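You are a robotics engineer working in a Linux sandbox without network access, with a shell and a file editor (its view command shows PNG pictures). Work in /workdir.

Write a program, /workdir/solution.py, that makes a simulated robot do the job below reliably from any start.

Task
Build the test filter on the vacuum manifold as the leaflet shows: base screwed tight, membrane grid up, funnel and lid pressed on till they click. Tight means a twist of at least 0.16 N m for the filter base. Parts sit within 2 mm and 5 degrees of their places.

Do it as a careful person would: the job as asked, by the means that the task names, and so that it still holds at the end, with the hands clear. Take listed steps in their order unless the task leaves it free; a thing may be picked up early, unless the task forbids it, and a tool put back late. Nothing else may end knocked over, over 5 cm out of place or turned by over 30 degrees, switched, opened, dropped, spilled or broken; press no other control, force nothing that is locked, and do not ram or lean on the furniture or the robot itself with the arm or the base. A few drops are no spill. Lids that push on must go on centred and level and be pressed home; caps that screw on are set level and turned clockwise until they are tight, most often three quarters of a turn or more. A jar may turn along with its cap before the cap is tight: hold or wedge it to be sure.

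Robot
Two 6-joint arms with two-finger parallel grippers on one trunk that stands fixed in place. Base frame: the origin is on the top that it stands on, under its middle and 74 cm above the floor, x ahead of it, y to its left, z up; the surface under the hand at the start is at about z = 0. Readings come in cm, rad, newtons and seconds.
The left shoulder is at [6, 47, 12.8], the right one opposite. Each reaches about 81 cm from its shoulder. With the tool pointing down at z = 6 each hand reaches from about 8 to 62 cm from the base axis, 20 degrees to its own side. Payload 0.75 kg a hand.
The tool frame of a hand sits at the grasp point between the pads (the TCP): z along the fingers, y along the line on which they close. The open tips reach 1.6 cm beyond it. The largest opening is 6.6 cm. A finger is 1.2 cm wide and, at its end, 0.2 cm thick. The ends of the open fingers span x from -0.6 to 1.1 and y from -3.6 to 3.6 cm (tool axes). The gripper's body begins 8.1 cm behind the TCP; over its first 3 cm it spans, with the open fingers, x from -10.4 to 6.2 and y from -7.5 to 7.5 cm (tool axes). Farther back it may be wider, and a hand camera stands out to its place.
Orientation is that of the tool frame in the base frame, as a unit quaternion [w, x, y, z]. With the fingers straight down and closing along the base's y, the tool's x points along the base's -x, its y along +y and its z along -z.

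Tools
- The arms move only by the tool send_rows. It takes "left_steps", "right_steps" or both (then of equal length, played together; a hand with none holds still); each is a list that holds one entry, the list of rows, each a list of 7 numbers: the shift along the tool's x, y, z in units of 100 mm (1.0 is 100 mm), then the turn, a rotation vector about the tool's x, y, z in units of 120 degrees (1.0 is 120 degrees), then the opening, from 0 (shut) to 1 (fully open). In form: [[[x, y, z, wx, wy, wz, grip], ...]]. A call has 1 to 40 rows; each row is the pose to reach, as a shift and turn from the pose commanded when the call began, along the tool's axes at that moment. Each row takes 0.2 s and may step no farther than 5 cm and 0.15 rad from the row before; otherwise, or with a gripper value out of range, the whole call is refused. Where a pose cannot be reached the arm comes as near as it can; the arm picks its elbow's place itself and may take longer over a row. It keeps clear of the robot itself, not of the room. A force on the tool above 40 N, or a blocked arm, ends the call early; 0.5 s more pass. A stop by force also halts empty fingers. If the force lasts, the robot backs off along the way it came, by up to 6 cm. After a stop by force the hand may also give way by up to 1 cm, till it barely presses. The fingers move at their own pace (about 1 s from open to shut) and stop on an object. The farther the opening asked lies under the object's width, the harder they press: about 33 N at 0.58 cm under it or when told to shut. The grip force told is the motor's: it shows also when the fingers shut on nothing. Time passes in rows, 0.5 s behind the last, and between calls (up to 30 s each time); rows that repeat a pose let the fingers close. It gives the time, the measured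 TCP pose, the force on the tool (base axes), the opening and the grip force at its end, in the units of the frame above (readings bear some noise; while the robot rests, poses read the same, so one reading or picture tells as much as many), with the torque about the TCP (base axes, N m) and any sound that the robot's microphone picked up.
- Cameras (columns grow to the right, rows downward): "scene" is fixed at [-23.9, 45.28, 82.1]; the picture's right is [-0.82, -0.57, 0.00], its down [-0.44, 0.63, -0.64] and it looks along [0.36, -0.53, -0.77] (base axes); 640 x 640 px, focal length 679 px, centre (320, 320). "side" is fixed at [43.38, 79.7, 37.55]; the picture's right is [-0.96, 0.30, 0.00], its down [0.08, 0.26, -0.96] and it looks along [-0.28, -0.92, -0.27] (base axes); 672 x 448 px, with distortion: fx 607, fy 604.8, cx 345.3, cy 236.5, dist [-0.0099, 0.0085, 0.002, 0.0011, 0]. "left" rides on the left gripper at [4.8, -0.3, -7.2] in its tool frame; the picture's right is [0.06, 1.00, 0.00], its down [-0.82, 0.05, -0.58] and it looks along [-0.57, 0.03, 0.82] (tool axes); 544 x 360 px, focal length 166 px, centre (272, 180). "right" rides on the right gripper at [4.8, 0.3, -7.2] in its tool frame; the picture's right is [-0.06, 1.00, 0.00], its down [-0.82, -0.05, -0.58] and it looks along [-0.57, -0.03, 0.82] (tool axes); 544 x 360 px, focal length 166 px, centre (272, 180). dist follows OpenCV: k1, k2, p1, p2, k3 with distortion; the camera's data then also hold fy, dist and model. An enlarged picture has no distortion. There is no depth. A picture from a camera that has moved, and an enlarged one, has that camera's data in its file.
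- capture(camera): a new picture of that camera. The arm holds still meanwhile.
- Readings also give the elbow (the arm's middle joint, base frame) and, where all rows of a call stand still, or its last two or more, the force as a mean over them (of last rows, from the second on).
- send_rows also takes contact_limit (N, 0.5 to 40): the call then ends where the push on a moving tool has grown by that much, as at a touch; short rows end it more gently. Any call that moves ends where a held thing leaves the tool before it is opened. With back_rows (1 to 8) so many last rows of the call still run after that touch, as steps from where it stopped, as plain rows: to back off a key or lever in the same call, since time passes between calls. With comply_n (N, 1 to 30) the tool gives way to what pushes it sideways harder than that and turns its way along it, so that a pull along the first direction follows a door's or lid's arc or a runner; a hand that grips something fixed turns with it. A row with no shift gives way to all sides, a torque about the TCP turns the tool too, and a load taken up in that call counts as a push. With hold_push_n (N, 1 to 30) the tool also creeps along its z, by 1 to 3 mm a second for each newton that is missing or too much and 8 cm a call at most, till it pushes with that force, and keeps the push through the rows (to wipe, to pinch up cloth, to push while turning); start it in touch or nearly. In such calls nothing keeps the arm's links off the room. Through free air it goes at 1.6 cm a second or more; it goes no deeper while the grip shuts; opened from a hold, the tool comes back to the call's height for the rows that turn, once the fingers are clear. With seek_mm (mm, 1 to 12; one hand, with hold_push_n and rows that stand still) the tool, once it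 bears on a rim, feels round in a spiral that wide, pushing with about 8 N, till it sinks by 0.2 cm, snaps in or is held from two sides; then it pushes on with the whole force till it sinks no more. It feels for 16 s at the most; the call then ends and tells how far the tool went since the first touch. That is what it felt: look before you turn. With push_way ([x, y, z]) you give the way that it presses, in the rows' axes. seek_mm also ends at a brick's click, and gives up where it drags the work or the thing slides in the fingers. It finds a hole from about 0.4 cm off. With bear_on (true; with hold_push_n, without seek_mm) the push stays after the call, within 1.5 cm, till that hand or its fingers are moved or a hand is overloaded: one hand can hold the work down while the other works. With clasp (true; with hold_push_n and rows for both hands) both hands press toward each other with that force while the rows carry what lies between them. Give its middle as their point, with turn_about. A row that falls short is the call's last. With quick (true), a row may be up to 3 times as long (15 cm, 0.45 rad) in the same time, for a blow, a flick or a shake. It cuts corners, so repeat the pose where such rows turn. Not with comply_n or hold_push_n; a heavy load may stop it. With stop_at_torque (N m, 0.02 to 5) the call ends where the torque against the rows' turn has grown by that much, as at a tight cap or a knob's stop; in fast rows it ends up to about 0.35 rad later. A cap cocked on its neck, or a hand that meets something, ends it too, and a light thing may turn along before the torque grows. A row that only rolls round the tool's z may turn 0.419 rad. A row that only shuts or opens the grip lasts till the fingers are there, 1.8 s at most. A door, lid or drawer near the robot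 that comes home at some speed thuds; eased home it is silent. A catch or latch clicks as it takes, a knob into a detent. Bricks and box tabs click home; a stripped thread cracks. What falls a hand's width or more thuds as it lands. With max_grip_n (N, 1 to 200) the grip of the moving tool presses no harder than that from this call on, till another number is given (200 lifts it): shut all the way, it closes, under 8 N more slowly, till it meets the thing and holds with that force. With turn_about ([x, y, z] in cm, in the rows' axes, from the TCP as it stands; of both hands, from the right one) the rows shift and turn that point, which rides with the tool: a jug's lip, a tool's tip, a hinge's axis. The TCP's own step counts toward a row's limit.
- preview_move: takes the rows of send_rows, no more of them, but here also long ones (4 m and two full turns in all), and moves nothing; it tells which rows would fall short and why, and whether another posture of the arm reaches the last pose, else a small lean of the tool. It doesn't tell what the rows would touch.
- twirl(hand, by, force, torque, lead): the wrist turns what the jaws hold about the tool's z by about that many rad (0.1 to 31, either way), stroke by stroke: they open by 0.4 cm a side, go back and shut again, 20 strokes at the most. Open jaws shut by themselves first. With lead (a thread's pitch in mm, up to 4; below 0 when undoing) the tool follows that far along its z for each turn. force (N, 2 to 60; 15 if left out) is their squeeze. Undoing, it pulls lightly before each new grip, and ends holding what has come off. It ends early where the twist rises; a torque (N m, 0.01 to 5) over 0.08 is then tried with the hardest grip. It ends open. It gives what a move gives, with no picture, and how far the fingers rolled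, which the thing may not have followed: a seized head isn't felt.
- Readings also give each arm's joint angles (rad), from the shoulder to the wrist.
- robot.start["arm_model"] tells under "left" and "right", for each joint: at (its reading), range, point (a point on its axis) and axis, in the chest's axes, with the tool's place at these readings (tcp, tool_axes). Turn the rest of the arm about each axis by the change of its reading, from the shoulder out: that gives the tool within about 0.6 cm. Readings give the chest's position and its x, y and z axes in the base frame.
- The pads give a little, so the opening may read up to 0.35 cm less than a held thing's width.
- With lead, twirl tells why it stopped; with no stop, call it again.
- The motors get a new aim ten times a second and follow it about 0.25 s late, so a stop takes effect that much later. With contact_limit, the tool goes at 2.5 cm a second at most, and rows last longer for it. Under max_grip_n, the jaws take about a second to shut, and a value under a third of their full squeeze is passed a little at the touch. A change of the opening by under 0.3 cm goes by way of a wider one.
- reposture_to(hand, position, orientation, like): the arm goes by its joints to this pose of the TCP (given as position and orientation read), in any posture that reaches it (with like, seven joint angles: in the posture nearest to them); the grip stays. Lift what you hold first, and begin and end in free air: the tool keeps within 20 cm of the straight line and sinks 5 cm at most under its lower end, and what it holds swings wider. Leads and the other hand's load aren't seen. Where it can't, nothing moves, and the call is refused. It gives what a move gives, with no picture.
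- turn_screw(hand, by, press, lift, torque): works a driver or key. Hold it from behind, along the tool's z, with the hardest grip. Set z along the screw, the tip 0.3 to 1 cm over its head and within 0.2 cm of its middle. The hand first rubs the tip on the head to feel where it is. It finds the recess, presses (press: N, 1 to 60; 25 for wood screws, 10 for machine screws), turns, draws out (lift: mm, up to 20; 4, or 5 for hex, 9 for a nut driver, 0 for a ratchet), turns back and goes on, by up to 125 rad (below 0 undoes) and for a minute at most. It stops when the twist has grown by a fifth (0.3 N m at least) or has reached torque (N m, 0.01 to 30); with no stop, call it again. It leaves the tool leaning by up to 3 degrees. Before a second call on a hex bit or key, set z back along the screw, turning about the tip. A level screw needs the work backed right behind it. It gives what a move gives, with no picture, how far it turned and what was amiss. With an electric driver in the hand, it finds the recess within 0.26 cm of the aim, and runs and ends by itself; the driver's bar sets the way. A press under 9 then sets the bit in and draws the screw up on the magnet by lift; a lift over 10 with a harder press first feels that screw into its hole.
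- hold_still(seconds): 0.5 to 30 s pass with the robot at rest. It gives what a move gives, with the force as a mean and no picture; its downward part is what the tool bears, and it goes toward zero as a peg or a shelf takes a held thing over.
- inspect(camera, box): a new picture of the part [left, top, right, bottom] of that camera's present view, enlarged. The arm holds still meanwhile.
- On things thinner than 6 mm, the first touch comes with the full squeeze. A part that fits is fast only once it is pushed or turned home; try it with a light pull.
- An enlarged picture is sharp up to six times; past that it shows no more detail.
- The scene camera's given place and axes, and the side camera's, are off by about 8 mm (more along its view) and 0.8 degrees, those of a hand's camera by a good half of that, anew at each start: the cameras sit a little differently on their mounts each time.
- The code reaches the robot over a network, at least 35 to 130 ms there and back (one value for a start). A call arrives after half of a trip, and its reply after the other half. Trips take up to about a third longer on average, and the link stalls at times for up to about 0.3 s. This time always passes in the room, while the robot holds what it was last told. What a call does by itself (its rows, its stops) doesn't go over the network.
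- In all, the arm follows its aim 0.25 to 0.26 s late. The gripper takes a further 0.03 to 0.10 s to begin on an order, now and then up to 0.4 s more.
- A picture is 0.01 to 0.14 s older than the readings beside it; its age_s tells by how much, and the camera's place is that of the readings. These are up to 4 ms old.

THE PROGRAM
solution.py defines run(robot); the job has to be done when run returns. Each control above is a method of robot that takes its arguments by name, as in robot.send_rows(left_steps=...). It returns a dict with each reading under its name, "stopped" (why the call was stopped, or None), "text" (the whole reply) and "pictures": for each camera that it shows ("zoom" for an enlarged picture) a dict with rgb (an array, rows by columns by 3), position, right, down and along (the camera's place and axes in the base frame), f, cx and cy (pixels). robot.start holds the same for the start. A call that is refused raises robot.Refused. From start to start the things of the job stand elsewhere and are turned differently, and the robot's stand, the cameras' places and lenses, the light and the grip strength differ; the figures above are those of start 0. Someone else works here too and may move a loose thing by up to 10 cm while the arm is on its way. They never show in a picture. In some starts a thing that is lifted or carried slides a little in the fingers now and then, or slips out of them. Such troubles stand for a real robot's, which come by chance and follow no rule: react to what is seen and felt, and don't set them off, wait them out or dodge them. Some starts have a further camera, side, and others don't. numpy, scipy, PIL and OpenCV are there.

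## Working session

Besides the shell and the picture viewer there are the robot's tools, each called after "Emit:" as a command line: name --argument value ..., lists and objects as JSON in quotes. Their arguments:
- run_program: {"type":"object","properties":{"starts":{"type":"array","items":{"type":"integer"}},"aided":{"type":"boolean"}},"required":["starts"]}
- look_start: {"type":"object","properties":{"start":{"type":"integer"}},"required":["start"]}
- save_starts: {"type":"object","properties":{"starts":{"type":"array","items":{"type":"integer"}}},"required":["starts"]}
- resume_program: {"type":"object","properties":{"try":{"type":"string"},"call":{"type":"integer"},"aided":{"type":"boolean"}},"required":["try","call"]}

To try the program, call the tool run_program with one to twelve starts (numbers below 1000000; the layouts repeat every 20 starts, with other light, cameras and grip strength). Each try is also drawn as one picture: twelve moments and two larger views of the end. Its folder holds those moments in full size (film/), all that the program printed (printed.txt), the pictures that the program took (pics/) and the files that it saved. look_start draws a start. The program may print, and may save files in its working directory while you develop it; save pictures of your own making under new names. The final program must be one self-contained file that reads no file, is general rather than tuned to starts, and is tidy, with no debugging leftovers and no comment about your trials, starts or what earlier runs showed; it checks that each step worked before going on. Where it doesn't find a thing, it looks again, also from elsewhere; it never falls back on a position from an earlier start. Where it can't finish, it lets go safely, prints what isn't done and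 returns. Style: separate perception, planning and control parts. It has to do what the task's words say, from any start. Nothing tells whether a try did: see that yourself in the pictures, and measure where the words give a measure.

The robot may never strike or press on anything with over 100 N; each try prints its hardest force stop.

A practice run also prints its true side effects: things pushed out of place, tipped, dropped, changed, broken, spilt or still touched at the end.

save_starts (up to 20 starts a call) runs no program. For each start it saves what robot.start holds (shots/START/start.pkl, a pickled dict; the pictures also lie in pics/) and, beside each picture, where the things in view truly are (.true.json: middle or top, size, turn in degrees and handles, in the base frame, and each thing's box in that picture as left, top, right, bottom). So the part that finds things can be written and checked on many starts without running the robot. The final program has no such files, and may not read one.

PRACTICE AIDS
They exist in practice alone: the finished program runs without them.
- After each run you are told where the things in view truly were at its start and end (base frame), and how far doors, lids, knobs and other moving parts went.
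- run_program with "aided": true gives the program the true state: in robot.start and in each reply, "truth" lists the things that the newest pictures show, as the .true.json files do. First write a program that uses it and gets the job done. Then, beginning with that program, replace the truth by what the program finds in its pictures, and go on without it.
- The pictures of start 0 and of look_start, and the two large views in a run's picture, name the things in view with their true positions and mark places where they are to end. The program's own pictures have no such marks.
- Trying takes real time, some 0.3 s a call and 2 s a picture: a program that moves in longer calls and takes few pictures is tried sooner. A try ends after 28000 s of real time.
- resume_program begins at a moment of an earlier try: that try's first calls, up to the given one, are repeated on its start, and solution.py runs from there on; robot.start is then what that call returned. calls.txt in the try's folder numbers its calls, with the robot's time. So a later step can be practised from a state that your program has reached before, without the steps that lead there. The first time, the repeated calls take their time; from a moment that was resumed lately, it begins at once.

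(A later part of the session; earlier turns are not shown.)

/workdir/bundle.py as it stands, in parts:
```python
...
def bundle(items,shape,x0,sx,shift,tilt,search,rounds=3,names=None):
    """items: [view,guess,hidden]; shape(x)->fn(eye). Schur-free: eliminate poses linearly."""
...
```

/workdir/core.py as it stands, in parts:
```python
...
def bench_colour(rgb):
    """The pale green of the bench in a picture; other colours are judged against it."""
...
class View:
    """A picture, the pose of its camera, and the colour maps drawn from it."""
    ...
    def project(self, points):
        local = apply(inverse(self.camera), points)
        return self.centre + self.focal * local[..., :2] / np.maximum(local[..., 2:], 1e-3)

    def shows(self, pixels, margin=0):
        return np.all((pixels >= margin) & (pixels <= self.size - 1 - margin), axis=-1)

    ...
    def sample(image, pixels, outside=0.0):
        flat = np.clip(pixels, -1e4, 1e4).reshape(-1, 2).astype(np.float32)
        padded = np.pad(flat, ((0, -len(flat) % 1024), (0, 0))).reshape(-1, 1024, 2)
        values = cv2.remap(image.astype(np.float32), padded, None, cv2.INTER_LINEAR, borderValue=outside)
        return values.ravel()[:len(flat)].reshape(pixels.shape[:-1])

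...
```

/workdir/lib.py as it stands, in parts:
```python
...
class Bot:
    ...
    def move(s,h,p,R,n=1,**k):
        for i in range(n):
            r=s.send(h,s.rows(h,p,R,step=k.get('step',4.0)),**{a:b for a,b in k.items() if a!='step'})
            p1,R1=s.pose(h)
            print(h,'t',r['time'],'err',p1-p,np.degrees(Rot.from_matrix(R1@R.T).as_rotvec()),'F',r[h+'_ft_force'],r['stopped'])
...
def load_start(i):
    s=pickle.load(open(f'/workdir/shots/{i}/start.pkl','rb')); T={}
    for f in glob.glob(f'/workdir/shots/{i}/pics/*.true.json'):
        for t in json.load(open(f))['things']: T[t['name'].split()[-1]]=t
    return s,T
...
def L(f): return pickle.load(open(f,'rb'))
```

View /workdir/tmp/a.png

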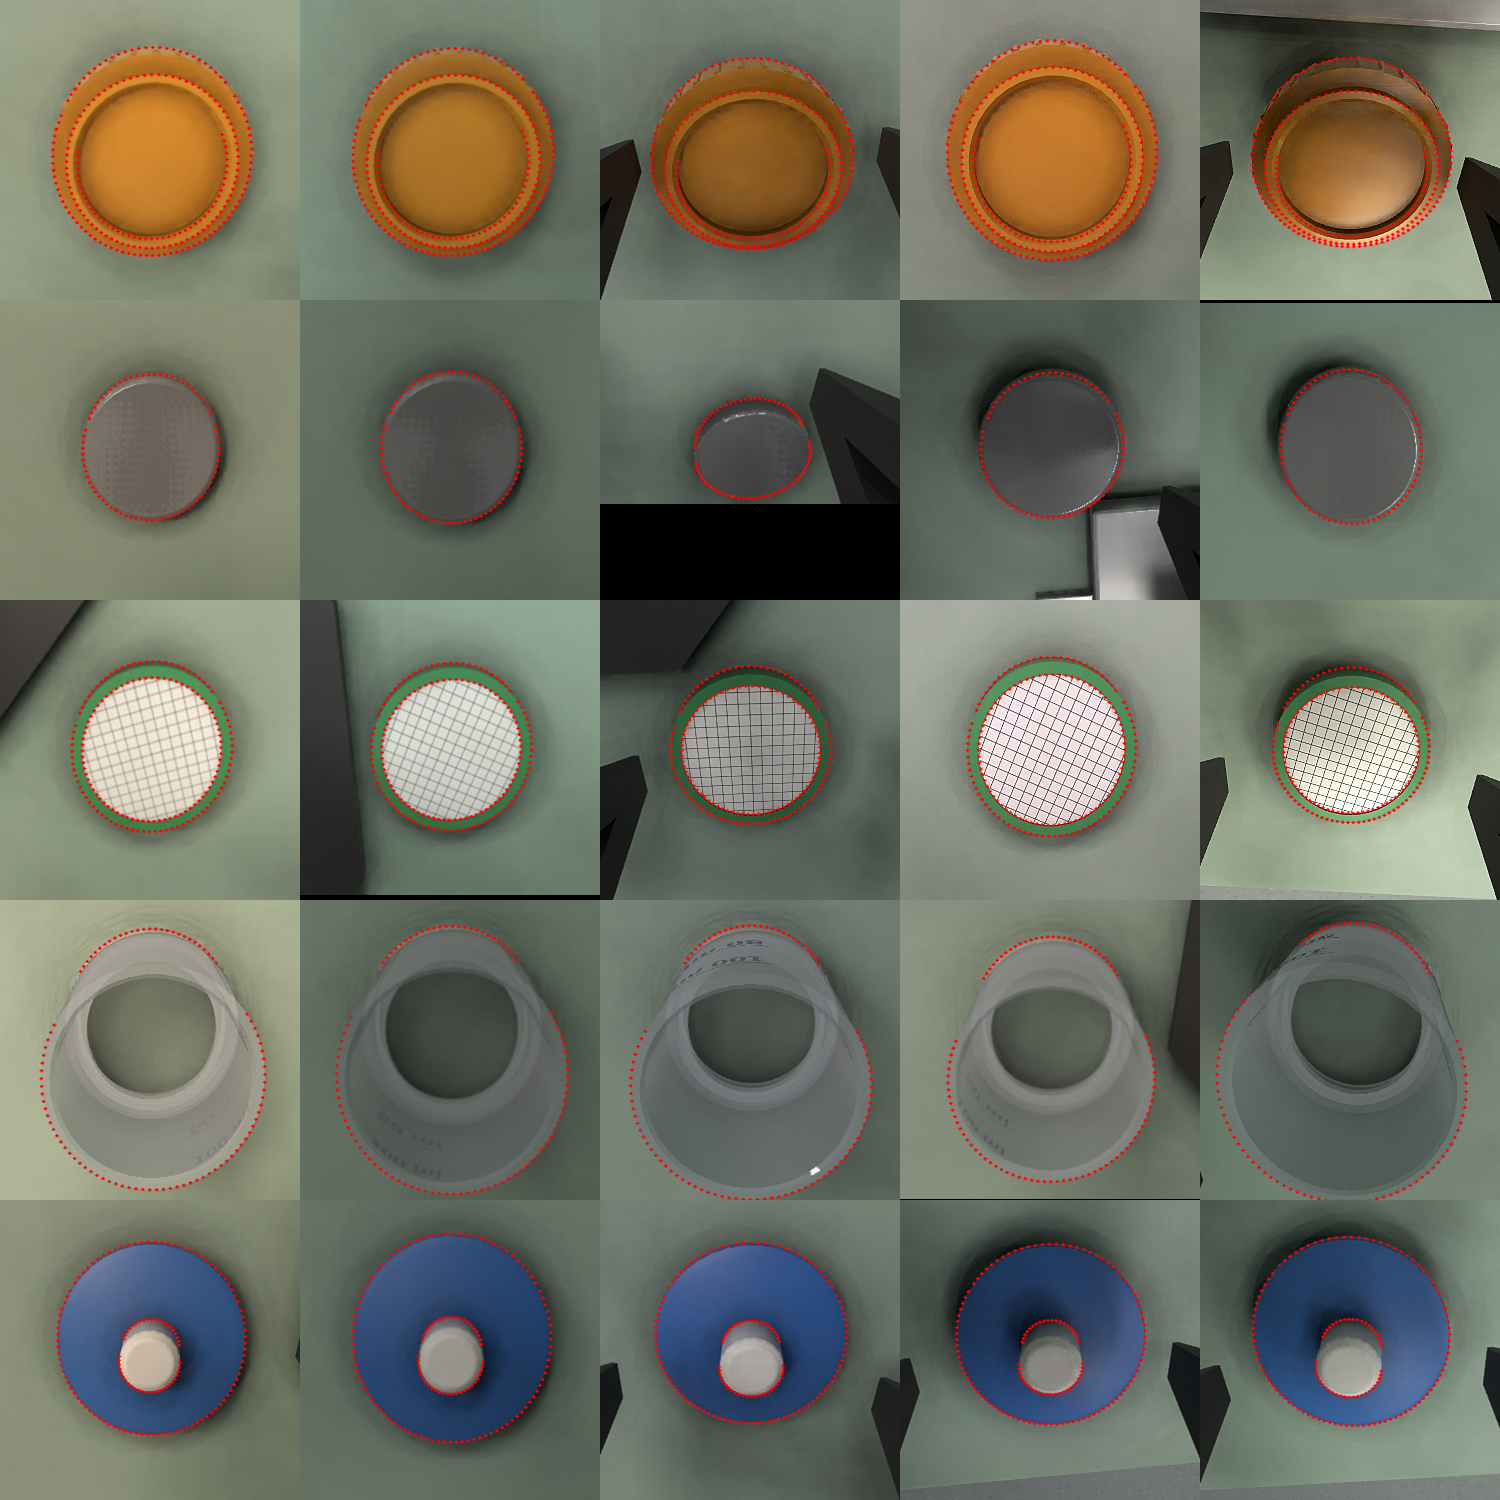

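```bash
cd /workdir
cat > t_axis.py <<'EOF'
from bundle import *
key,poses,sup=L('tmp/plate2.pk'); D={k[:3]:(k[3],P) for k,P in zip(key,poses)}
for r in sorted(set(k[0] for k in key)):
  for h in ('left','right'):
    A=[];b=[]
    for k in (2,3,4,5,6):
        T,P=D[r,h,k]; A.append(np.hstack([T[:2,:2],-np.eye(2)])); b.append(-(T@P)[:2,3])
    x=np.linalg.lstsq(np.vstack(A),np.hstack(b),rcond=None)[0]; print(x[:2],end=' ')
print()
# pole: silhouette voting over all starts
X,Z=np.meshgrid(np.arange(-30,12,.5),np.arange(0,70,1.)); acc=0;n=0
for i in range(20):
    s,T=load_start(i)
    for c in('scene','side'):
        p=s['pictures'][c]; v=C.View(p,C.bench_colour(p['rgb'])); u=v.project(np.dstack([X,0*X,Z])); ok=v.shows(u)
        acc=acc+ok*v.sample(1-v.classes['lit']+(v.channels['blue']>0.25),u).clip(0,1); n=n+ok
S=acc/np.maximum(n,1)
for j in range(0,70,4): m=S[j]>0.62; print(Z[j,0],(X[j][m].min(),X[j][m].max()) if m.any() else None,end='; ')
EOF
python3 t_axis.py | sed 's/np.float64//g'
```

```text
[ 0.48 -0.04] [0.4  0.16] [0.32 0.05] [ 0.49 -0.1 ] [0.43 0.  ] [0.34 0.16] [0.36 0.11] [ 0.18 -0.04] [0.31 0.04] [ 0.39 -0.1 ] [ 0.27 -0.01] [ 0.53 -0.19] 
0.0 None; 4.0 ((-3.0), (3.5)); 8.0 ((-3.5), (2.5)); 12.0 ((-2.0), (-0.5)); 16.0 ((-3.5), (-1.5)); 20.0 ((-5.0), (-3.5)); 24.0 ((-6.0), (-4.0)); 28.0 ((-7.5), (-6.0)); 32.0 ((-9.0), (-7.5)); 36.0 ((-10.5), (-8.0)); 40.0 ((-11.5), (-9.5)); 44.0 ((-13.0), (-10.5)); 48.0 ((-14.0), (-11.5)); 52.0 ((-15.5), (-13.5)); 56.0 ((-16.5), (-14.5)); 60.0 ((-17.0), (-14.0)); 64.0 ((-16.5), (-8.5)); 68.0 ((-17.0), (-9.0)); 
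```

```bash
cd /workdir && ls && cat build.sh && cat src/a_base.py src/b_shapes.py
```

```text
__pycache__
build.sh
bundle.py
core.py
hough.py
lib.py
mont.py
pics
runs
shots
solution.py
src
start0
t_axis.py
t_coarse.py
t_fing.py
t_nip.py
t_parts.py
t_plate.py
tmp
#!/bin/bash
cd /workdir; cat src/[a-y]_*.py > core.py
"""Builds the test filter on the vacuum manifold.

The parts are found in the scene camera, then measured, held and guided with the hand
cameras: the outlines of the known shapes are fitted to enlarged pictures, so that the held
part and its seat are both known in the frame of the fingers, whatever the arm's own errors.

Lengths are in cm and angles in rad. A pose is a 4 x 4 matrix.
"""
from dataclasses import dataclass, field

import cv2
import numpy as np
from scipy.ndimage import gaussian_filter1d, maximum_filter
from scipy.spatial.transform import Rotation

# ======================================================================================
# Geometry
# ======================================================================================

UP = np.array([0.0, 0.0, 1.0])
FINGERS_DOWN = np.diag([-1.0, 1.0, -1.0])


def make_pose(position=(0, 0, 0), rotation=np.eye(3)):
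    pose = np.eye(4)
    pose[:3, :3], pose[:3, 3] = rotation, position
    return pose


def inverse(pose):
    return make_pose(-pose[:3, :3].T @ pose[:3, 3], pose[:3, :3].T)


def apply(pose, points):
    return np.asarray(points) @ pose[:3, :3].T + pose[:3, 3]


def turn(vector):
    return Rotation.from_rotvec(vector).as_matrix()


def turn_vector(rotation):
    return Rotation.from_matrix(rotation).as_rotvec()


def turn_between(a, b):
    """The smallest rotation vector that takes the unit vector a to b."""
    normal = np.cross(a, b)
    size = np.linalg.norm(normal)
    return normal * np.arctan2(size, a @ b) / max(size, 1e-12)


def upright(position, yaw=0.0):
    return make_pose(position, turn(UP * yaw))


def pointing_down(position, yaw):
    return make_pose(position, turn(UP * yaw) @ FINGERS_DOWN)


def yaw_of(pose):
    """The heading of a thing that stands upright or of a tool that points down."""
    return np.arctan2(-pose[0, 1], pose[1, 1])


def ramp(values, low, high):
    """0 at low, 1 at high, and level beyond both."""
    return np.clip((values - low) / (high - low), 0.0, 1.0)


# ======================================================================================
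# The things of the job
# ======================================================================================


@dataclass(frozen=True)
class Rim:
    """A circular edge of a round part, and how it shows in a picture."""
    radius: float
    height: float
    side: str          # the stretch that shows: "all", "near" or "far"
    channel: str       # the colour channel that steps across it
    inside: int        # +1 where that channel is higher inside the circle, else -1
    outline: bool = False


@dataclass(frozen=True)
class Part:
    name: str
    radius: float
    low: float         # the widest band of the part spans these heights
    high: float
    height: float
    colour: str
    rims: tuple


BASE = Part("filter base", 2.88, 2.1, 3.2, 3.6, "orange", (
    Rim(2.88, 3.2, "far", "orange", 1, True), Rim(2.88, 2.1, "near", "orange", 1, True),
    Rim(2.44, 3.6, "all", "light", 1), Rim(2.13, 3.6, "far", "light", -1)))
DISC = Part("support disc", 2.1, 0.1, 0.9, 1.0, "steel", (
    Rim(2.1, 0.88, "far", "grey", 1, True), Rim(2.1, 0.12, "near", "grey", 1, True)))
RING = Part("membrane ring", 2.44, 0.0, 1.0, 1.0, "green", (
    Rim(2.44, 1.0, "far", "green", 1, True), Rim(2.44, 0.0, "near", "green", 1, True),
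    Rim(2.13, 1.0, "near", "green", -1), Rim(2.13, 0.88, "far", "light", 1)))
FUNNEL = Part("filter funnel", 2.87, 0.0, 7.5, 7.5, "clear", (
    Rim(2.85, 7.5, "far", "haze", 1, True), Rim(2.9, 0.0, "near", "haze", 1, True)))
LID = Part("vented lid", 2.95, 0.7, 1.05, 2.6, "blue", (
    Rim(2.95, 1.0, "far", "blue", 1, True), Rim(2.95, 0.7, "near", "blue", 1, True),
    Rim(0.9, 2.45, "far", "blue", -1), Rim(0.9, 1.1, "near", "blue", -1)))
PARTS = (BASE, DISC, RING, FUNNEL, LID)

PLATE = np.array([8.5, 5.0, 0.8])      # the manifold's plate: half length, half width, top
TAB = np.array([10.75, 1.2, 0.2])       # the lugs at its ends
EASEL = np.array([9.65, 21.0, 26.5])    # the leaflet's easel: half depth, half width, top


# One finger in the tool frame, with y counted from its pad: the corners of its tip's outline
# as the hand camera sees it, and its whole body.
FINGERTIP = np.array([(1.12, 0.86, -0.9), (0.5, 0.14, 1.6), (0.5, 0, 1.6), (-0.5, 0, 1.6), (-0.9, 0, -0.9)])
FINGER = np.vstack([FINGERTIP, [(2.1, 1.9, -4.5), (-1.9, 0, -4.5), (1.8, 0, -4.5), (-1.9, 1.9, -4.5)]])
```

```bash
cd /workdir && cat src/c_view.py src/d_fit.py
```

```text
# ======================================================================================
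# Perception: pictures and colours
# ======================================================================================


def log_colours(rgb):
    """Per pixel: log(red / green), log(blue / green) and log(green)."""
    logs = np.log(cv2.GaussianBlur(rgb.astype(np.float32), (0, 0), 0.7) + 4.0)
    return np.dstack([logs[..., 0] - logs[..., 1], logs[..., 2] - logs[..., 1], logs[..., 1]])


def bench_colour(rgb):
    """The pale green of the bench in a picture; other colours are judged against it."""
    colours = log_colours(rgb).reshape(-1, 3)
    red, blue, light = colours.T
    usable = (abs(red - blue) < 0.3) & (light > 3.9) & (red + blue > -0.45)
    greenest = np.percentile((red + blue)[usable], 4)
    return np.median(colours[usable & (red + blue < greenest + 0.06)], axis=0)


def camera_pose(picture):
    axes = np.column_stack([picture["right"], picture["down"], picture["along"]])
    return make_pose(picture["position"], Rotation.from_matrix(axes).as_matrix())


class View:
    """A picture, the pose of its camera, and the colour maps drawn from it."""

    def __init__(self, picture, bench, camera=None):
        self.rgb = picture["rgb"]
        self.camera = camera_pose(picture) if camera is None else camera
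        self.focal = picture["f"]
        self.centre = np.array([picture["cx"], picture["cy"]]) - 0.5
        self.size = np.array(self.rgb.shape[1::-1])
        red, blue, light = np.moveaxis(log_colours(self.rgb) - bench.astype(np.float32), 2, 0)
        grey, warm = red + blue, red - blue
        bench_pixels = (abs(grey) < 0.05) & (abs(warm) < 0.1) & (light > -0.8)
        if bench_pixels.mean() > 0.05:
            light = light - np.median(light[bench_pixels])
        lit = ramp(light, -1.05, -0.8)
        # Edge channels, scaled so that a clean edge is a step of about 1.
        self.channels = {
            "light": np.exp(light) / 0.3, "dark": np.clip(-light, 0.2, 1.4) / 0.8,
            "grey": np.clip(grey, -0.1, 0.3) / 0.2, "haze": np.clip(grey, -0.1, 0.2) / 0.1,
            "green": np.clip(-grey, -0.2, 0.8) / 0.5, "orange": np.clip(warm, 0, 1.3),
            "blue": np.clip(-warm, 0, 0.9) / 0.7}
        # Classes, from 0 to 1.
        self.classes = {
            "bench": ramp(abs(grey), 0.1, 0.05) * ramp(abs(warm), 0.2, 0.12) * ramp(light, -1.4, -1.1),
            "orange": ramp(warm, 0.5, 0.9), "blue": ramp(red, -0.05, -0.15) * ramp(blue, 0.2, 0.35),
            "green": ramp(grey, -0.12, -0.3), "lit": lit,
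            "steel": ramp(grey, 0.1, 0.16) * ramp(abs(warm), 0.13, 0.08) * lit,
            "clear": ramp(grey, 0.04, 0.08) * ramp(grey, 0.24, 0.18) * ramp(warm, 0.02, -0.02)
            * ramp(warm, -0.2, -0.14) * lit,
            "paper": ramp(grey, 0.1, 0.15) * ramp(warm, 0.05, 0.1) * ramp(warm, 0.35, 0.25) * lit}

    def project(self, points):
        local = apply(inverse(self.camera), points)
        return self.centre + self.focal * local[..., :2] / np.maximum(local[..., 2:], 1e-3)

    def shows(self, pixels, margin=0):
        return np.all((pixels >= margin) & (pixels <= self.size - 1 - margin), axis=-1)

    @staticmethod
    def sample(image, pixels, outside=0.0):
        flat = np.clip(pixels, -1e4, 1e4).reshape(-1, 2).astype(np.float32)
        padded = np.pad(flat, ((0, -len(flat) % 1024), (0, 0))).reshape(-1, 1024, 2)
        values = cv2.remap(image.astype(np.float32), padded, None, cv2.INTER_LINEAR, borderValue=outside)
        return values.ravel()[:len(flat)].reshape(pixels.shape[:-1])

    def share(self, name, points, outside=0.0):
        """How far each of these points of the room shows the named class."""
        return self.sample(self.classes[name], self.project(points), outside)


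# ======================================================================================
# Perception: searching the bench
# ======================================================================================


def grid(low, high, step):
    xs, ys = (np.arange(a, b + 1e-6, step) for a, b in zip(low, high))
    return np.stack([*np.meshgrid(xs, ys, indexing="ij"), np.zeros((len(xs), len(ys)))], axis=-1)


def peaks(scores, spots, floor, count=4):
    """The best local maxima of a score map, as (score, spot)."""
    found = (scores == maximum_filter(scores, 9)) & (scores > floor)
    return [(scores[found][i], spots[found][i]) for i in np.argsort(-scores[found])[:count]]


def silhouette(part, spots, eye, grow):
    """Points along the outline that the part has from the eye at each spot, grown outward."""
    toward = eye - spots
    heading = np.arctan2(toward[..., 1], toward[..., 0])[..., None]
    reach = np.linalg.norm(toward[..., :2], axis=-1, keepdims=True)
    near = np.arccos(np.minimum(part.radius / np.maximum(reach, 1e-3), 1.0))
    around = np.linspace(-np.pi, np.pi, 20, endpoint=False) + 0 * heading
    heights = np.where(abs(around) < near, part.low, part.high)
    if part.high - part.low > 3:
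        flank = np.tile(np.linspace(part.low, part.high, 6)[1:-1], 2) + 0 * heading
        around = np.concatenate([around, near * np.repeat([-1, 1], 4)], axis=-1)
        heights = np.concatenate([heights, flank], axis=-1)
    radius = part.radius + grow
    offsets = [radius * np.cos(heading + around), radius * np.sin(heading + around), heights]
    return spots[..., None, :] + np.stack(offsets, axis=-1)


def search_part(view, part, spots, ground="bench"):
    """Candidates for the part's foot among the spots: its colour within, the bench around."""
    eye = view.camera[:3, 3]
    inset = {RING: 0.2, FUNNEL: 0.5}.get(part, 0.35)
    edge = view.share(part.colour, silhouette(part, spots, eye, -inset))
    around = view.share(ground, silhouette(part, spots, eye, 0.55))
    core = silhouette(part, spots, eye, -1.1)
    filling = 1 - view.share("bench", core) if part is RING else view.share(part.colour, core)
    scores = (edge * around).mean(-1) * (0.3 + 0.7 * edge.mean(-1)) * filling.mean(-1)
    return peaks(scores, spots, 0.04)


def rectangle(half_length, half_width, height, count):
    along, across = np.linspace(-1, 1, 2 * count), np.linspace(-1, 1, count)
    points = [(half_length * a, half_width * s, height) for a in along for s in (-1, 1)]
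    return np.array(points + [(half_length * s, half_width * a, height) for a in across for s in (-1, 1)])


def search_shape(score, low, high, yaws, step):
    """The best (score, pose) of an upright shape over a region: a coarse pass, then a fine one."""
    for _ in range(2):
        spots = grid(low, high, step)
        scores = np.array([score(lambda points: spots[..., None, :] + points @ turn(UP * yaw).T)
                           for yaw in yaws])
        k, i, j = np.unravel_index(scores.argmax(), scores.shape)
        best = scores.max(), upright(spots[i, j], yaws[k])
        low, high = spots[i, j, :2] - 1.5 * step, spots[i, j, :2] + 1.5 * step
        yaws, step = yaws[k] + np.linspace(-1, 1, 9) * (yaws[1] - yaws[0]), step / 4
    return best


def search_manifold(view, low, high):
    inner = rectangle(PLATE[0] - 0.7, PLATE[1] - 0.7, PLATE[2], 6)
    outer = rectangle(PLATE[0] + 0.9, PLATE[1] + 0.9, PLATE[2] / 2, 6)

    def score(placed):
        steel = view.share("steel", placed(inner))
        return (steel * view.share("bench", placed(outer))).mean(-1) * steel.mean(-1)
    return search_shape(score, low, high, np.radians(np.arange(0, 180, 6)), 0.8)


def search_easel(view):
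    """The easel's pose; its x axis points from the foot of the leaflet toward its back."""
    def face(rises, sides):
        return np.array([(EASEL[0] * (1.9 * r - 1), EASEL[1] * s, EASEL[2] * r) for r in rises for s in sides])
    inner = face((0.04, 0.2, 0.5, 0.9), np.linspace(-0.95, 0.95, 9))
    before = np.array([(-EASEL[0] - 1.2, EASEL[1] * s, 0) for s in np.linspace(-1, 1, 9)])
    outer = np.vstack([before, face((0.02, 0.08), (-1.06, 1.06))])

    def score(placed):
        return view.share("paper", placed(inner), 0.5).mean(-1) * view.share("bench", placed(outer), 0.4).mean(-1)
    yaws = np.radians(np.arange(-30, 31, 5))
    return max(search_shape(score, (25, -40), (65, 40), yaws, 1.5),
               search_shape(score, (-45, -40), (-5, 40), yaws + np.pi, 1.5), key=lambda found: found[0])


# ======================================================================================
# Perception: fitting known shapes to a picture
# ======================================================================================


@dataclass
class Contour:
    """Points of an edge, in an order that has the inside on the left as the camera sees it."""
    points: np.ndarray
    tangents: np.ndarray
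    channel: str
    inside: int
    outline: bool = True
    weight: float = 1.0


@dataclass
class Fit:
    pose: np.ndarray
    support: float     # the share of the edge points in sight that the picture bears out
    count: int         # how many these are


def line(start, end, channel, count, weight=1.0):
    start, end = np.array(start, float), np.array(end, float)
    direction = (end - start) / np.linalg.norm(end - start)
    return Contour(np.linspace(start, end, count), np.tile(direction, (count, 1)), channel, 1, True, weight)


def rim_contours(rims, eye, lift=0.0):
    """The stretches of these rims that the eye sees."""
    contours = []
    for rim in rims:
        around = np.linspace(-np.pi, np.pi, int(24 + 24 * rim.radius), endpoint=False)
        near = np.arccos(min(rim.radius / max(np.hypot(eye[0], eye[1]), 1e-3), 1.0))
        if rim.side != "all":
            around = around[(abs(around) < near) == (rim.side == "near")]
        around = around + np.arctan2(eye[1], eye[0])
        cos, sin = np.cos(around), np.sin(around)
        points = np.column_stack([rim.radius * cos, rim.radius * sin, rim.height + lift + 0 * cos])
        contours.append(Contour(points, np.column_stack([-sin, cos, 0 * cos]), rim.channel, rim.inside, rim.outline))
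    return [contour for contour in contours if len(contour.points)]


def plate_contours():
    (length, width, top), contours = PLATE, []
    for side in (1, -1):
        mirror = np.array([side, side, 1])
        for start, end, count in (((length - 0.4, width), (0.4 - length, width), 50),
                                  ((length, 0.4 - width), (length, -TAB[1] - 0.5), 14),
                                  ((length, TAB[1] + 0.5), (length, width - 0.4), 14)):
            contours.append(line(mirror * (*start, top), mirror * (*end, top), "grey", count))
    return contours


def project_contour(view, contour, pose):
    """A contour's points, their pixels, and its directions along and inward in the picture."""
    points = apply(pose, contour.points)
    pixels = view.project(points)
    along = view.project(points + 0.01 * contour.tangents @ pose[:3, :3].T) - pixels
    along /= np.maximum(np.linalg.norm(along, axis=1, keepdims=True), 1e-9)
    return points, pixels, along, along[:, ::-1] * (1, -1)


def find_edges(view, contour, pose, reach, hidden):
    """Looks across a contour for its edge. Gives points, normals, edge pixels, strengths, in sight."""
    points, pixels, along, normals = project_contour(view, contour, pose)
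    steps = np.arange(-np.ceil(reach) - 4, np.ceil(reach) + 5)
    across = pixels[:, None] + steps[:, None] * normals[:, None]
    lanes = across + np.array([-2, 0, 2])[:, None, None, None] * along[:, None]
    profile = view.sample(view.channels[contour.channel], lanes).mean(0)
    slope = 4.5 * contour.inside * gaussian_filter1d(profile, 1.2, axis=1, order=1)
    free = view.shows(across, 4) & (view.sample(hidden, across) < 0.5)
    crest = (slope >= np.roll(slope, 1, 1)) & (slope > np.roll(slope, -1, 1)) & (abs(steps) <= reach + 0.5)
    merit = np.minimum(slope, 0.9 + 0.1 * slope) * crest * free * np.exp(-0.5 * (steps / reach) ** 2)
    best, each = np.clip(merit.argmax(1), 1, len(steps) - 2), np.arange(len(points))
    before, at, after = (slope[each, best + k] for k in (-1, 0, 1))
    offset = steps[best] + np.clip(0.5 * (before - after) / np.minimum(before - 2 * at + after, -1e-6), -1, 1)
    strength = ramp(at, 0.15, 0.5) * (merit.max(1) > 0)
    return points, normals, pixels + offset[:, None] * normals, strength, free[:, len(steps) // 2]


def slide_shape(view, contours, pose, search, slack, hidden):
    """Shifts a pose across the line of sight, by up to search (px), to where its outline fits best."""
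    steps = np.arange(-search, search + 1, slack / 2)
    shifts = np.stack(np.meshgrid(steps, steps), axis=-1).reshape(-1, 1, 2)
    score, middles = 0.0, []
    for contour in contours:
        points, pixels, _, normals = (x[::2] for x in project_contour(view, contour, pose))
        within, without = pixels + shifts + slack * normals, pixels + shifts - slack * normals
        channel = view.channels[contour.channel]
        step = contour.inside * (view.sample(channel, within) - view.sample(channel, without))
        blind = np.maximum(view.sample(hidden, within, 1.0), view.sample(hidden, without, 1.0))
        score = score + np.where(blind > 0.5, 0.3, np.clip(step, -0.3, 0.8)).sum(1)
        middles.append(points)
    best = shifts[np.argmax(score), 0]
    depth = apply(inverse(view.camera), np.vstack(middles))[:, 2].mean()
    return make_pose(pose[:3, 3] + view.camera[:3, :2] @ best * depth / view.focal, pose[:3, :3])


def fit_shape(view, shape, guess, shift, tilt, search=0.0, hidden=None):
    """Fits a shape's pose to the picture.

    shape(eye) gives the contours seen from an eye in the shape's frame. The pose may leave the
    guess by about shift and tilt. With search, the outline is first sought that far around.
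    """
    hidden = np.zeros(view.rgb.shape[:2], np.float32) if hidden is None else hidden
    pose = guess.copy()
    outline = [c for c in shape(apply(inverse(pose), view.camera[:3, 3])) if c.outline]
    depth = apply(inverse(view.camera) @ pose, np.vstack([c.points for c in outline]))[:, 2].mean()
    per_cm = view.focal / max(depth, 3.0)
    if search:
        pose = slide_shape(view, outline, pose, search * per_cm, max(0.3 * per_cm, 2.0), hidden)
    prior = np.diag(1 / np.repeat([shift, tilt], 3) ** 2)
    for pixels in np.geomspace(max(0.6 * per_cm, 4.0), 2.5, 7):
        contours = [c for c in shape(apply(inverse(pose), view.camera[:3, 3])) if c.outline or pixels < 7]
        found = [find_edges(view, c, pose, pixels, hidden) for c in contours]
        points, normals, edges, strength, in_sight = (np.concatenate(x) for x in zip(*found))
        weights = strength * np.concatenate([[c.weight] * len(c.points) for c in contours])
        local = apply(inverse(pose), points)
        for scale in pixels * np.array([1.0, 0.6, 0.35, 0.25]):
            points = apply(pose, local)
            here = view.project(points)
            errors = ((edges - here) * normals).sum(1)
            slopes = np.column_stack([((view.project(points + 1e-3 * axis) - here) * normals).sum(1) * 1e3
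                                      for axis in np.eye(3)])
            jacobian = np.hstack([slopes, np.cross(points - pose[:3, 3], slopes)])
            trust = weights / (1 + (errors / scale) ** 2) ** 2 / (3 * scale) ** 2
            drift = np.r_[pose[:3, 3] - guess[:3, 3], turn_vector(pose[:3, :3] @ guess[:3, :3].T)]
            step = np.linalg.solve(jacobian.T @ (jacobian * trust[:, None]) + prior,
                                   jacobian.T @ (trust * errors) - prior @ drift)
            pose = make_pose(pose[:3, 3] + step[:3], turn(step[3:]) @ pose[:3, :3])
    good = in_sight & (strength > 0.2) & (abs(errors) < 1.5)
    return Fit(pose, good.sum() / max(in_sight.sum(), 1), int(good.sum()))


def finger_contours(opening):
    """The outline of the fingertips, in the tool frame."""
    contours = []
    for side in (1, -1):
        corners = (FINGERTIP + (0, opening / 2, 0)) * (1, side, 1)
        for first, count in ((0, 16), (2, 12), (3, 20)):
            start, end = corners[first:first + 2][::side]
            contours.append(line(0.92 * start + 0.08 * end, 0.08 * start + 0.92 * end, "dark", count))
    return contours


def finger_bodies(opening):
    return [(FINGER + (0, opening / 2, 0)) * (1, side, 1) for side in (1, -1)]


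def part_body(part, pose):
    around = np.linspace(0, 2 * np.pi, 24, endpoint=False)
    circles = [(part.radius, part.low), (part.radius, part.high)] + [(r.radius, r.height) for r in part.rims]
    return apply(pose, [(r * np.cos(a), r * np.sin(a), z) for r, z in circles for a in around])


def cover(view, bodies, margin=5):
    """The pixels that these convex bodies hide."""
    mask = np.zeros(view.rgb.shape[:2], np.uint8)
    for body in bodies:
        cv2.fillConvexPoly(mask, cv2.convexHull(np.clip(view.project(body), -2e4, 2e4).astype(np.int32)), 1)
    return cv2.dilate(mask, np.ones((2 * margin + 1,) * 2, np.uint8)).astype(np.float32)
```

```bash
cd /workdir && cat lib.py && cat solution.py && ls runs
```

```text
import numpy as np, cv2, pickle, time
from scipy.spatial.transform import Rotation as Rot
np.set_printoptions(precision=2, suppress=True, linewidth=150)
def qmat(q): return Rot.from_quat([q[1],q[2],q[3],q[0]]).as_matrix()
def down(yaw):
    return Rot.from_euler('z',yaw).as_matrix() @ np.diag([-1.,1,-1])
class Bot:
    def __init__(s, robot):
        s.r=robot; s.last=robot.start; s.grip={'left':1.,'right':1.}; s.log=[]
    def pose(s,h): return np.array(s.last[h+'_position']), qmat(s.last[h+'_orientation'])
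    def rows(s,h,p,R,step=4.0,rstep=0.13,grip=None):
        p0,R0=s.pose(h)
        d=R0.T@(np.array(p)-p0); w=Rot.from_matrix(R0.T@R).as_rotvec()
        n=int(max(1,np.ceil(np.linalg.norm(d)/step),np.ceil(np.linalg.norm(w)/rstep)))
        g=s.grip[h] if grip is None else grip
        return [list(d*k/n/10)+list(w*k/n/(2*np.pi/3))+[g] for k in range(1,n+1)]
    def send(s,h,rows,**k):
        s.last=s.r.send_rows(**{h+'_steps':[[[float(x) for x in r] for r in rows]]},**k); s.grip[h]=rows[-1][6]
        return s.last
    def move(s,h,p,R,n=1,**k):
        for i in range(n):
            r=s.send(h,s.rows(h,p,R,step=k.get('step',4.0)),**{a:b for a,b in k.items() if a!='step'})
            p1,R1=s.pose(h)
            print(h,'t',r['time'],'err',p1-p,np.degrees(Rot.from_matrix(R1@R.T).as_rotvec()),'F',r[h+'_ft_force'],r['stopped'])
    def snap(s,cam,name,box=None):
        r=s.r.capture(camera=cam) if box is None else s.r.inspect(camera=cam,box=[int(b) for b in box])
        p=r['pictures'][cam if box is None else 'zoom']
        cv2.imwrite(name+'.png',p['rgb'][:,:,::-1])
        pickle.dump({'pic':p,'last':{k:v for k,v in s.last.items() if k!='pictures'},'truth':r.get('truth'),'cam':cam},open(name+'.pkl','wb'))
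        return p
def proj(p,X):
    d=np.asarray(X,float)-p['position']; z=d@p['along']
    return np.stack([p['cx']+p['f']*(d@p['right'])/z,p['cy']+p['f']*(d@p['down'])/z],-1)
def boxat(p,X,r):
    u=proj(p,X); z=(np.asarray(X)-p['position'])@p['along']; h=p['f']*r/z; H,W=p['rgb'].shape[:2]
    return [max(0,u[0]-h*W/H),max(0,u[1]-h),min(W,u[0]+h*W/H),min(H,u[1]+h)]
class Kin:
    def __init__(s,start,h):
        m=start['arm_model'][h]; s.idx=[0,1,3,4,5,6]; c=np.array([0,0,12.8])
        s.at=np.array(m['at'])[s.idx]; s.pt=np.array(m['point'])[s.idx]+c; s.ax=np.array(m['axis'])[s.idx]
        s.ax/=np.linalg.norm(s.ax,axis=1)[:,None]
        s.p0=np.array(m['tcp'])+c; s.R0=Rot.from_matrix(np.array(m['tool_axes']).T).as_matrix(); s.h=h
    def fk(s,q):
        R=np.eye(3); t=np.zeros(3); A=[];P=[]
        for a,p,d in zip(s.ax,s.pt,q-s.at):
            A.append(R@a); P.append(R@p+t); Q=Rot.from_rotvec(a*d).as_matrix()
            t=t+R@(p-Q@p); R=R@Q
        p=R@s.p0+t; A=np.array(A); P=np.array(P)
        return p,R@s.R0,np.vstack([np.cross(A,p-P).T,A.T])
    def ik(s,p,R,q):
        q=np.array(q,float)
        for i in range(20):
            p1,R1,J=s.fk(q); e=np.r_[p-p1,Rot.from_matrix(R@R1.T).as_rotvec()]
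            d=np.linalg.solve(J,e); q+=d/max(1,np.abs(d).max()/0.4)
        return q
    def q(s,r): return np.array(r[s.h+'_joint angles'])[s.idx]
import json,glob
def load_start(i):
    s=pickle.load(open(f'/workdir/shots/{i}/start.pkl','rb')); T={}
    for f in glob.glob(f'/workdir/shots/{i}/pics/*.true.json'):
        for t in json.load(open(f))['things']: T[t['name'].split()[-1]]=t
    return s,T
def ray(p,u):
    u=np.asarray(u,float); return p['along']+((u[...,0]-p['cx'])/p['f'])[...,None]*p['right']+((u[...,1]-p['cy'])/p['f'])[...,None]*p['down']
def back(p,u,z):
    d=ray(p,u); return p['position']+d*((z-p['position'][2])/d[...,2])[...,None]
def draw(view,contours,pose,img=None,col=(0,0,255),scale=2):
    import core as C
    img=cv2.resize(view.rgb[:,:,::-1],None,fx=scale,fy=scale,interpolation=cv2.INTER_CUBIC) if img is None else img
    for c in contours:
        for u in view.project(C.apply(pose,c.points)):
            if np.all(abs(u)<1e4): cv2.circle(img,tuple(int(x) for x in np.round(((u+0.5)*scale-0.5)*16)),16,col,-1,cv2.LINE_AA,4)
    return img
def L(f): return pickle.load(open(f,'rb'))
import sys; sys.path.insert(0,'/workdir')
from lib import *
import core as C
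def run(robot):
    b=Bot(robot); rng=np.random.default_rng(int(abs(robot.start['left_position'][0]*100)))
    T={t['name'].split()[-1]:np.array(t['centre']) for t in robot.start['truth']}
    for h,s in (('left',1),('right',-1)):
        p,_=b.pose(h); b.move(h,[p[0]-4,p[1],32],down(0)); b.move(h,[24,s*42,30],down(0))
        b.snap(h,f'wide_{h}'); b.snap(h,f'fing_{h}',[272-105,90,272+105,230])
    p=b.snap('scene','scene'); v=C.View(p,C.bench_colour(p['rgb']))
    sc,M=C.search_manifold(v,(6,-25),(36,25)); sp=C.grid((-6,-48),(44,48),0.4)
    off=T['base']-C.search_part(v,C.BASE,sp)[0][1]; off[2]=0
    b.snap('scene','scene_man',boxat(p,M[:3,3]+[0,0,3],11))
    m=M[:3,3]+off; print('manifold',m,C.yaw_of(M))
    pickle.dump((m,C.yaw_of(M),robot.start['arm_model']),open('man.pk','wb'))
    for h,s in (('left',1),('right',-1)):
        k=0
        for dx,dy,z,yaw in [(2,0,24,0),(2,0,18,0),(0,0,13,0),(0,0,12,0),(0,0,15,0),(0,0,13,-0.7),(0,0,13,0.7),(5,8,16,0),(5,-8,16,0),(7,0,16,0),(0,0,20,0)]:
            q=m+[dx,dy,z]; b.move(h,q,down(yaw)); b.last=robot.hold_still(seconds=0.5)
            p=b.snap(h,'tmp') if k==0 else p
            P,R=b.pose(h); cam=dict(p); 
            if k==0: rel=[R.T@(p['position']-P)]+[R.T@p[a] for a in('right','down','along')]
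            cam.update(position=P+R@rel[0],right=R@rel[1],down=R@rel[2],along=R@rel[3])
            b.snap(h,f'man_{h}_{k}',boxat(cam,m+[0,0,2],10)); k+=1
        b.move(h,m+[3,0,24],down(0))
        for n in ['base','disc','ring','funnel','lid']:
            c=T[n]
            if c[1]*s<0: continue
            yaw=0 if np.hypot(*c[:2])>14 else np.arctan2(c[1],c[0])
            b.move(h,[c[0],c[1],20],down(yaw))
            for k,z in enumerate([12,5] if n!='funnel' else [17,11.5]):
                b.move(h,[c[0],c[1],z],down(yaw)); b.last=robot.hold_still(seconds=0.5)
                P,R=b.pose(h); cam.update(position=P+R@rel[0],right=R@rel[1],down=R@rel[2],along=R@rel[3])
                b.snap(h,f'{n}_{h}_{k}',boxat(cam,c,5.5))
            b.move(h,[c[0],c[1],20],down(yaw)); b.move(h,[max(c[0],16),c[1],20],down(0))
        b.move(h,[24,s*42,30],down(0))
002_start10
003_start0
004_start0
005_start0
006_start0
006_start1
006_start14
006_start19
006_start3
006_start7
```

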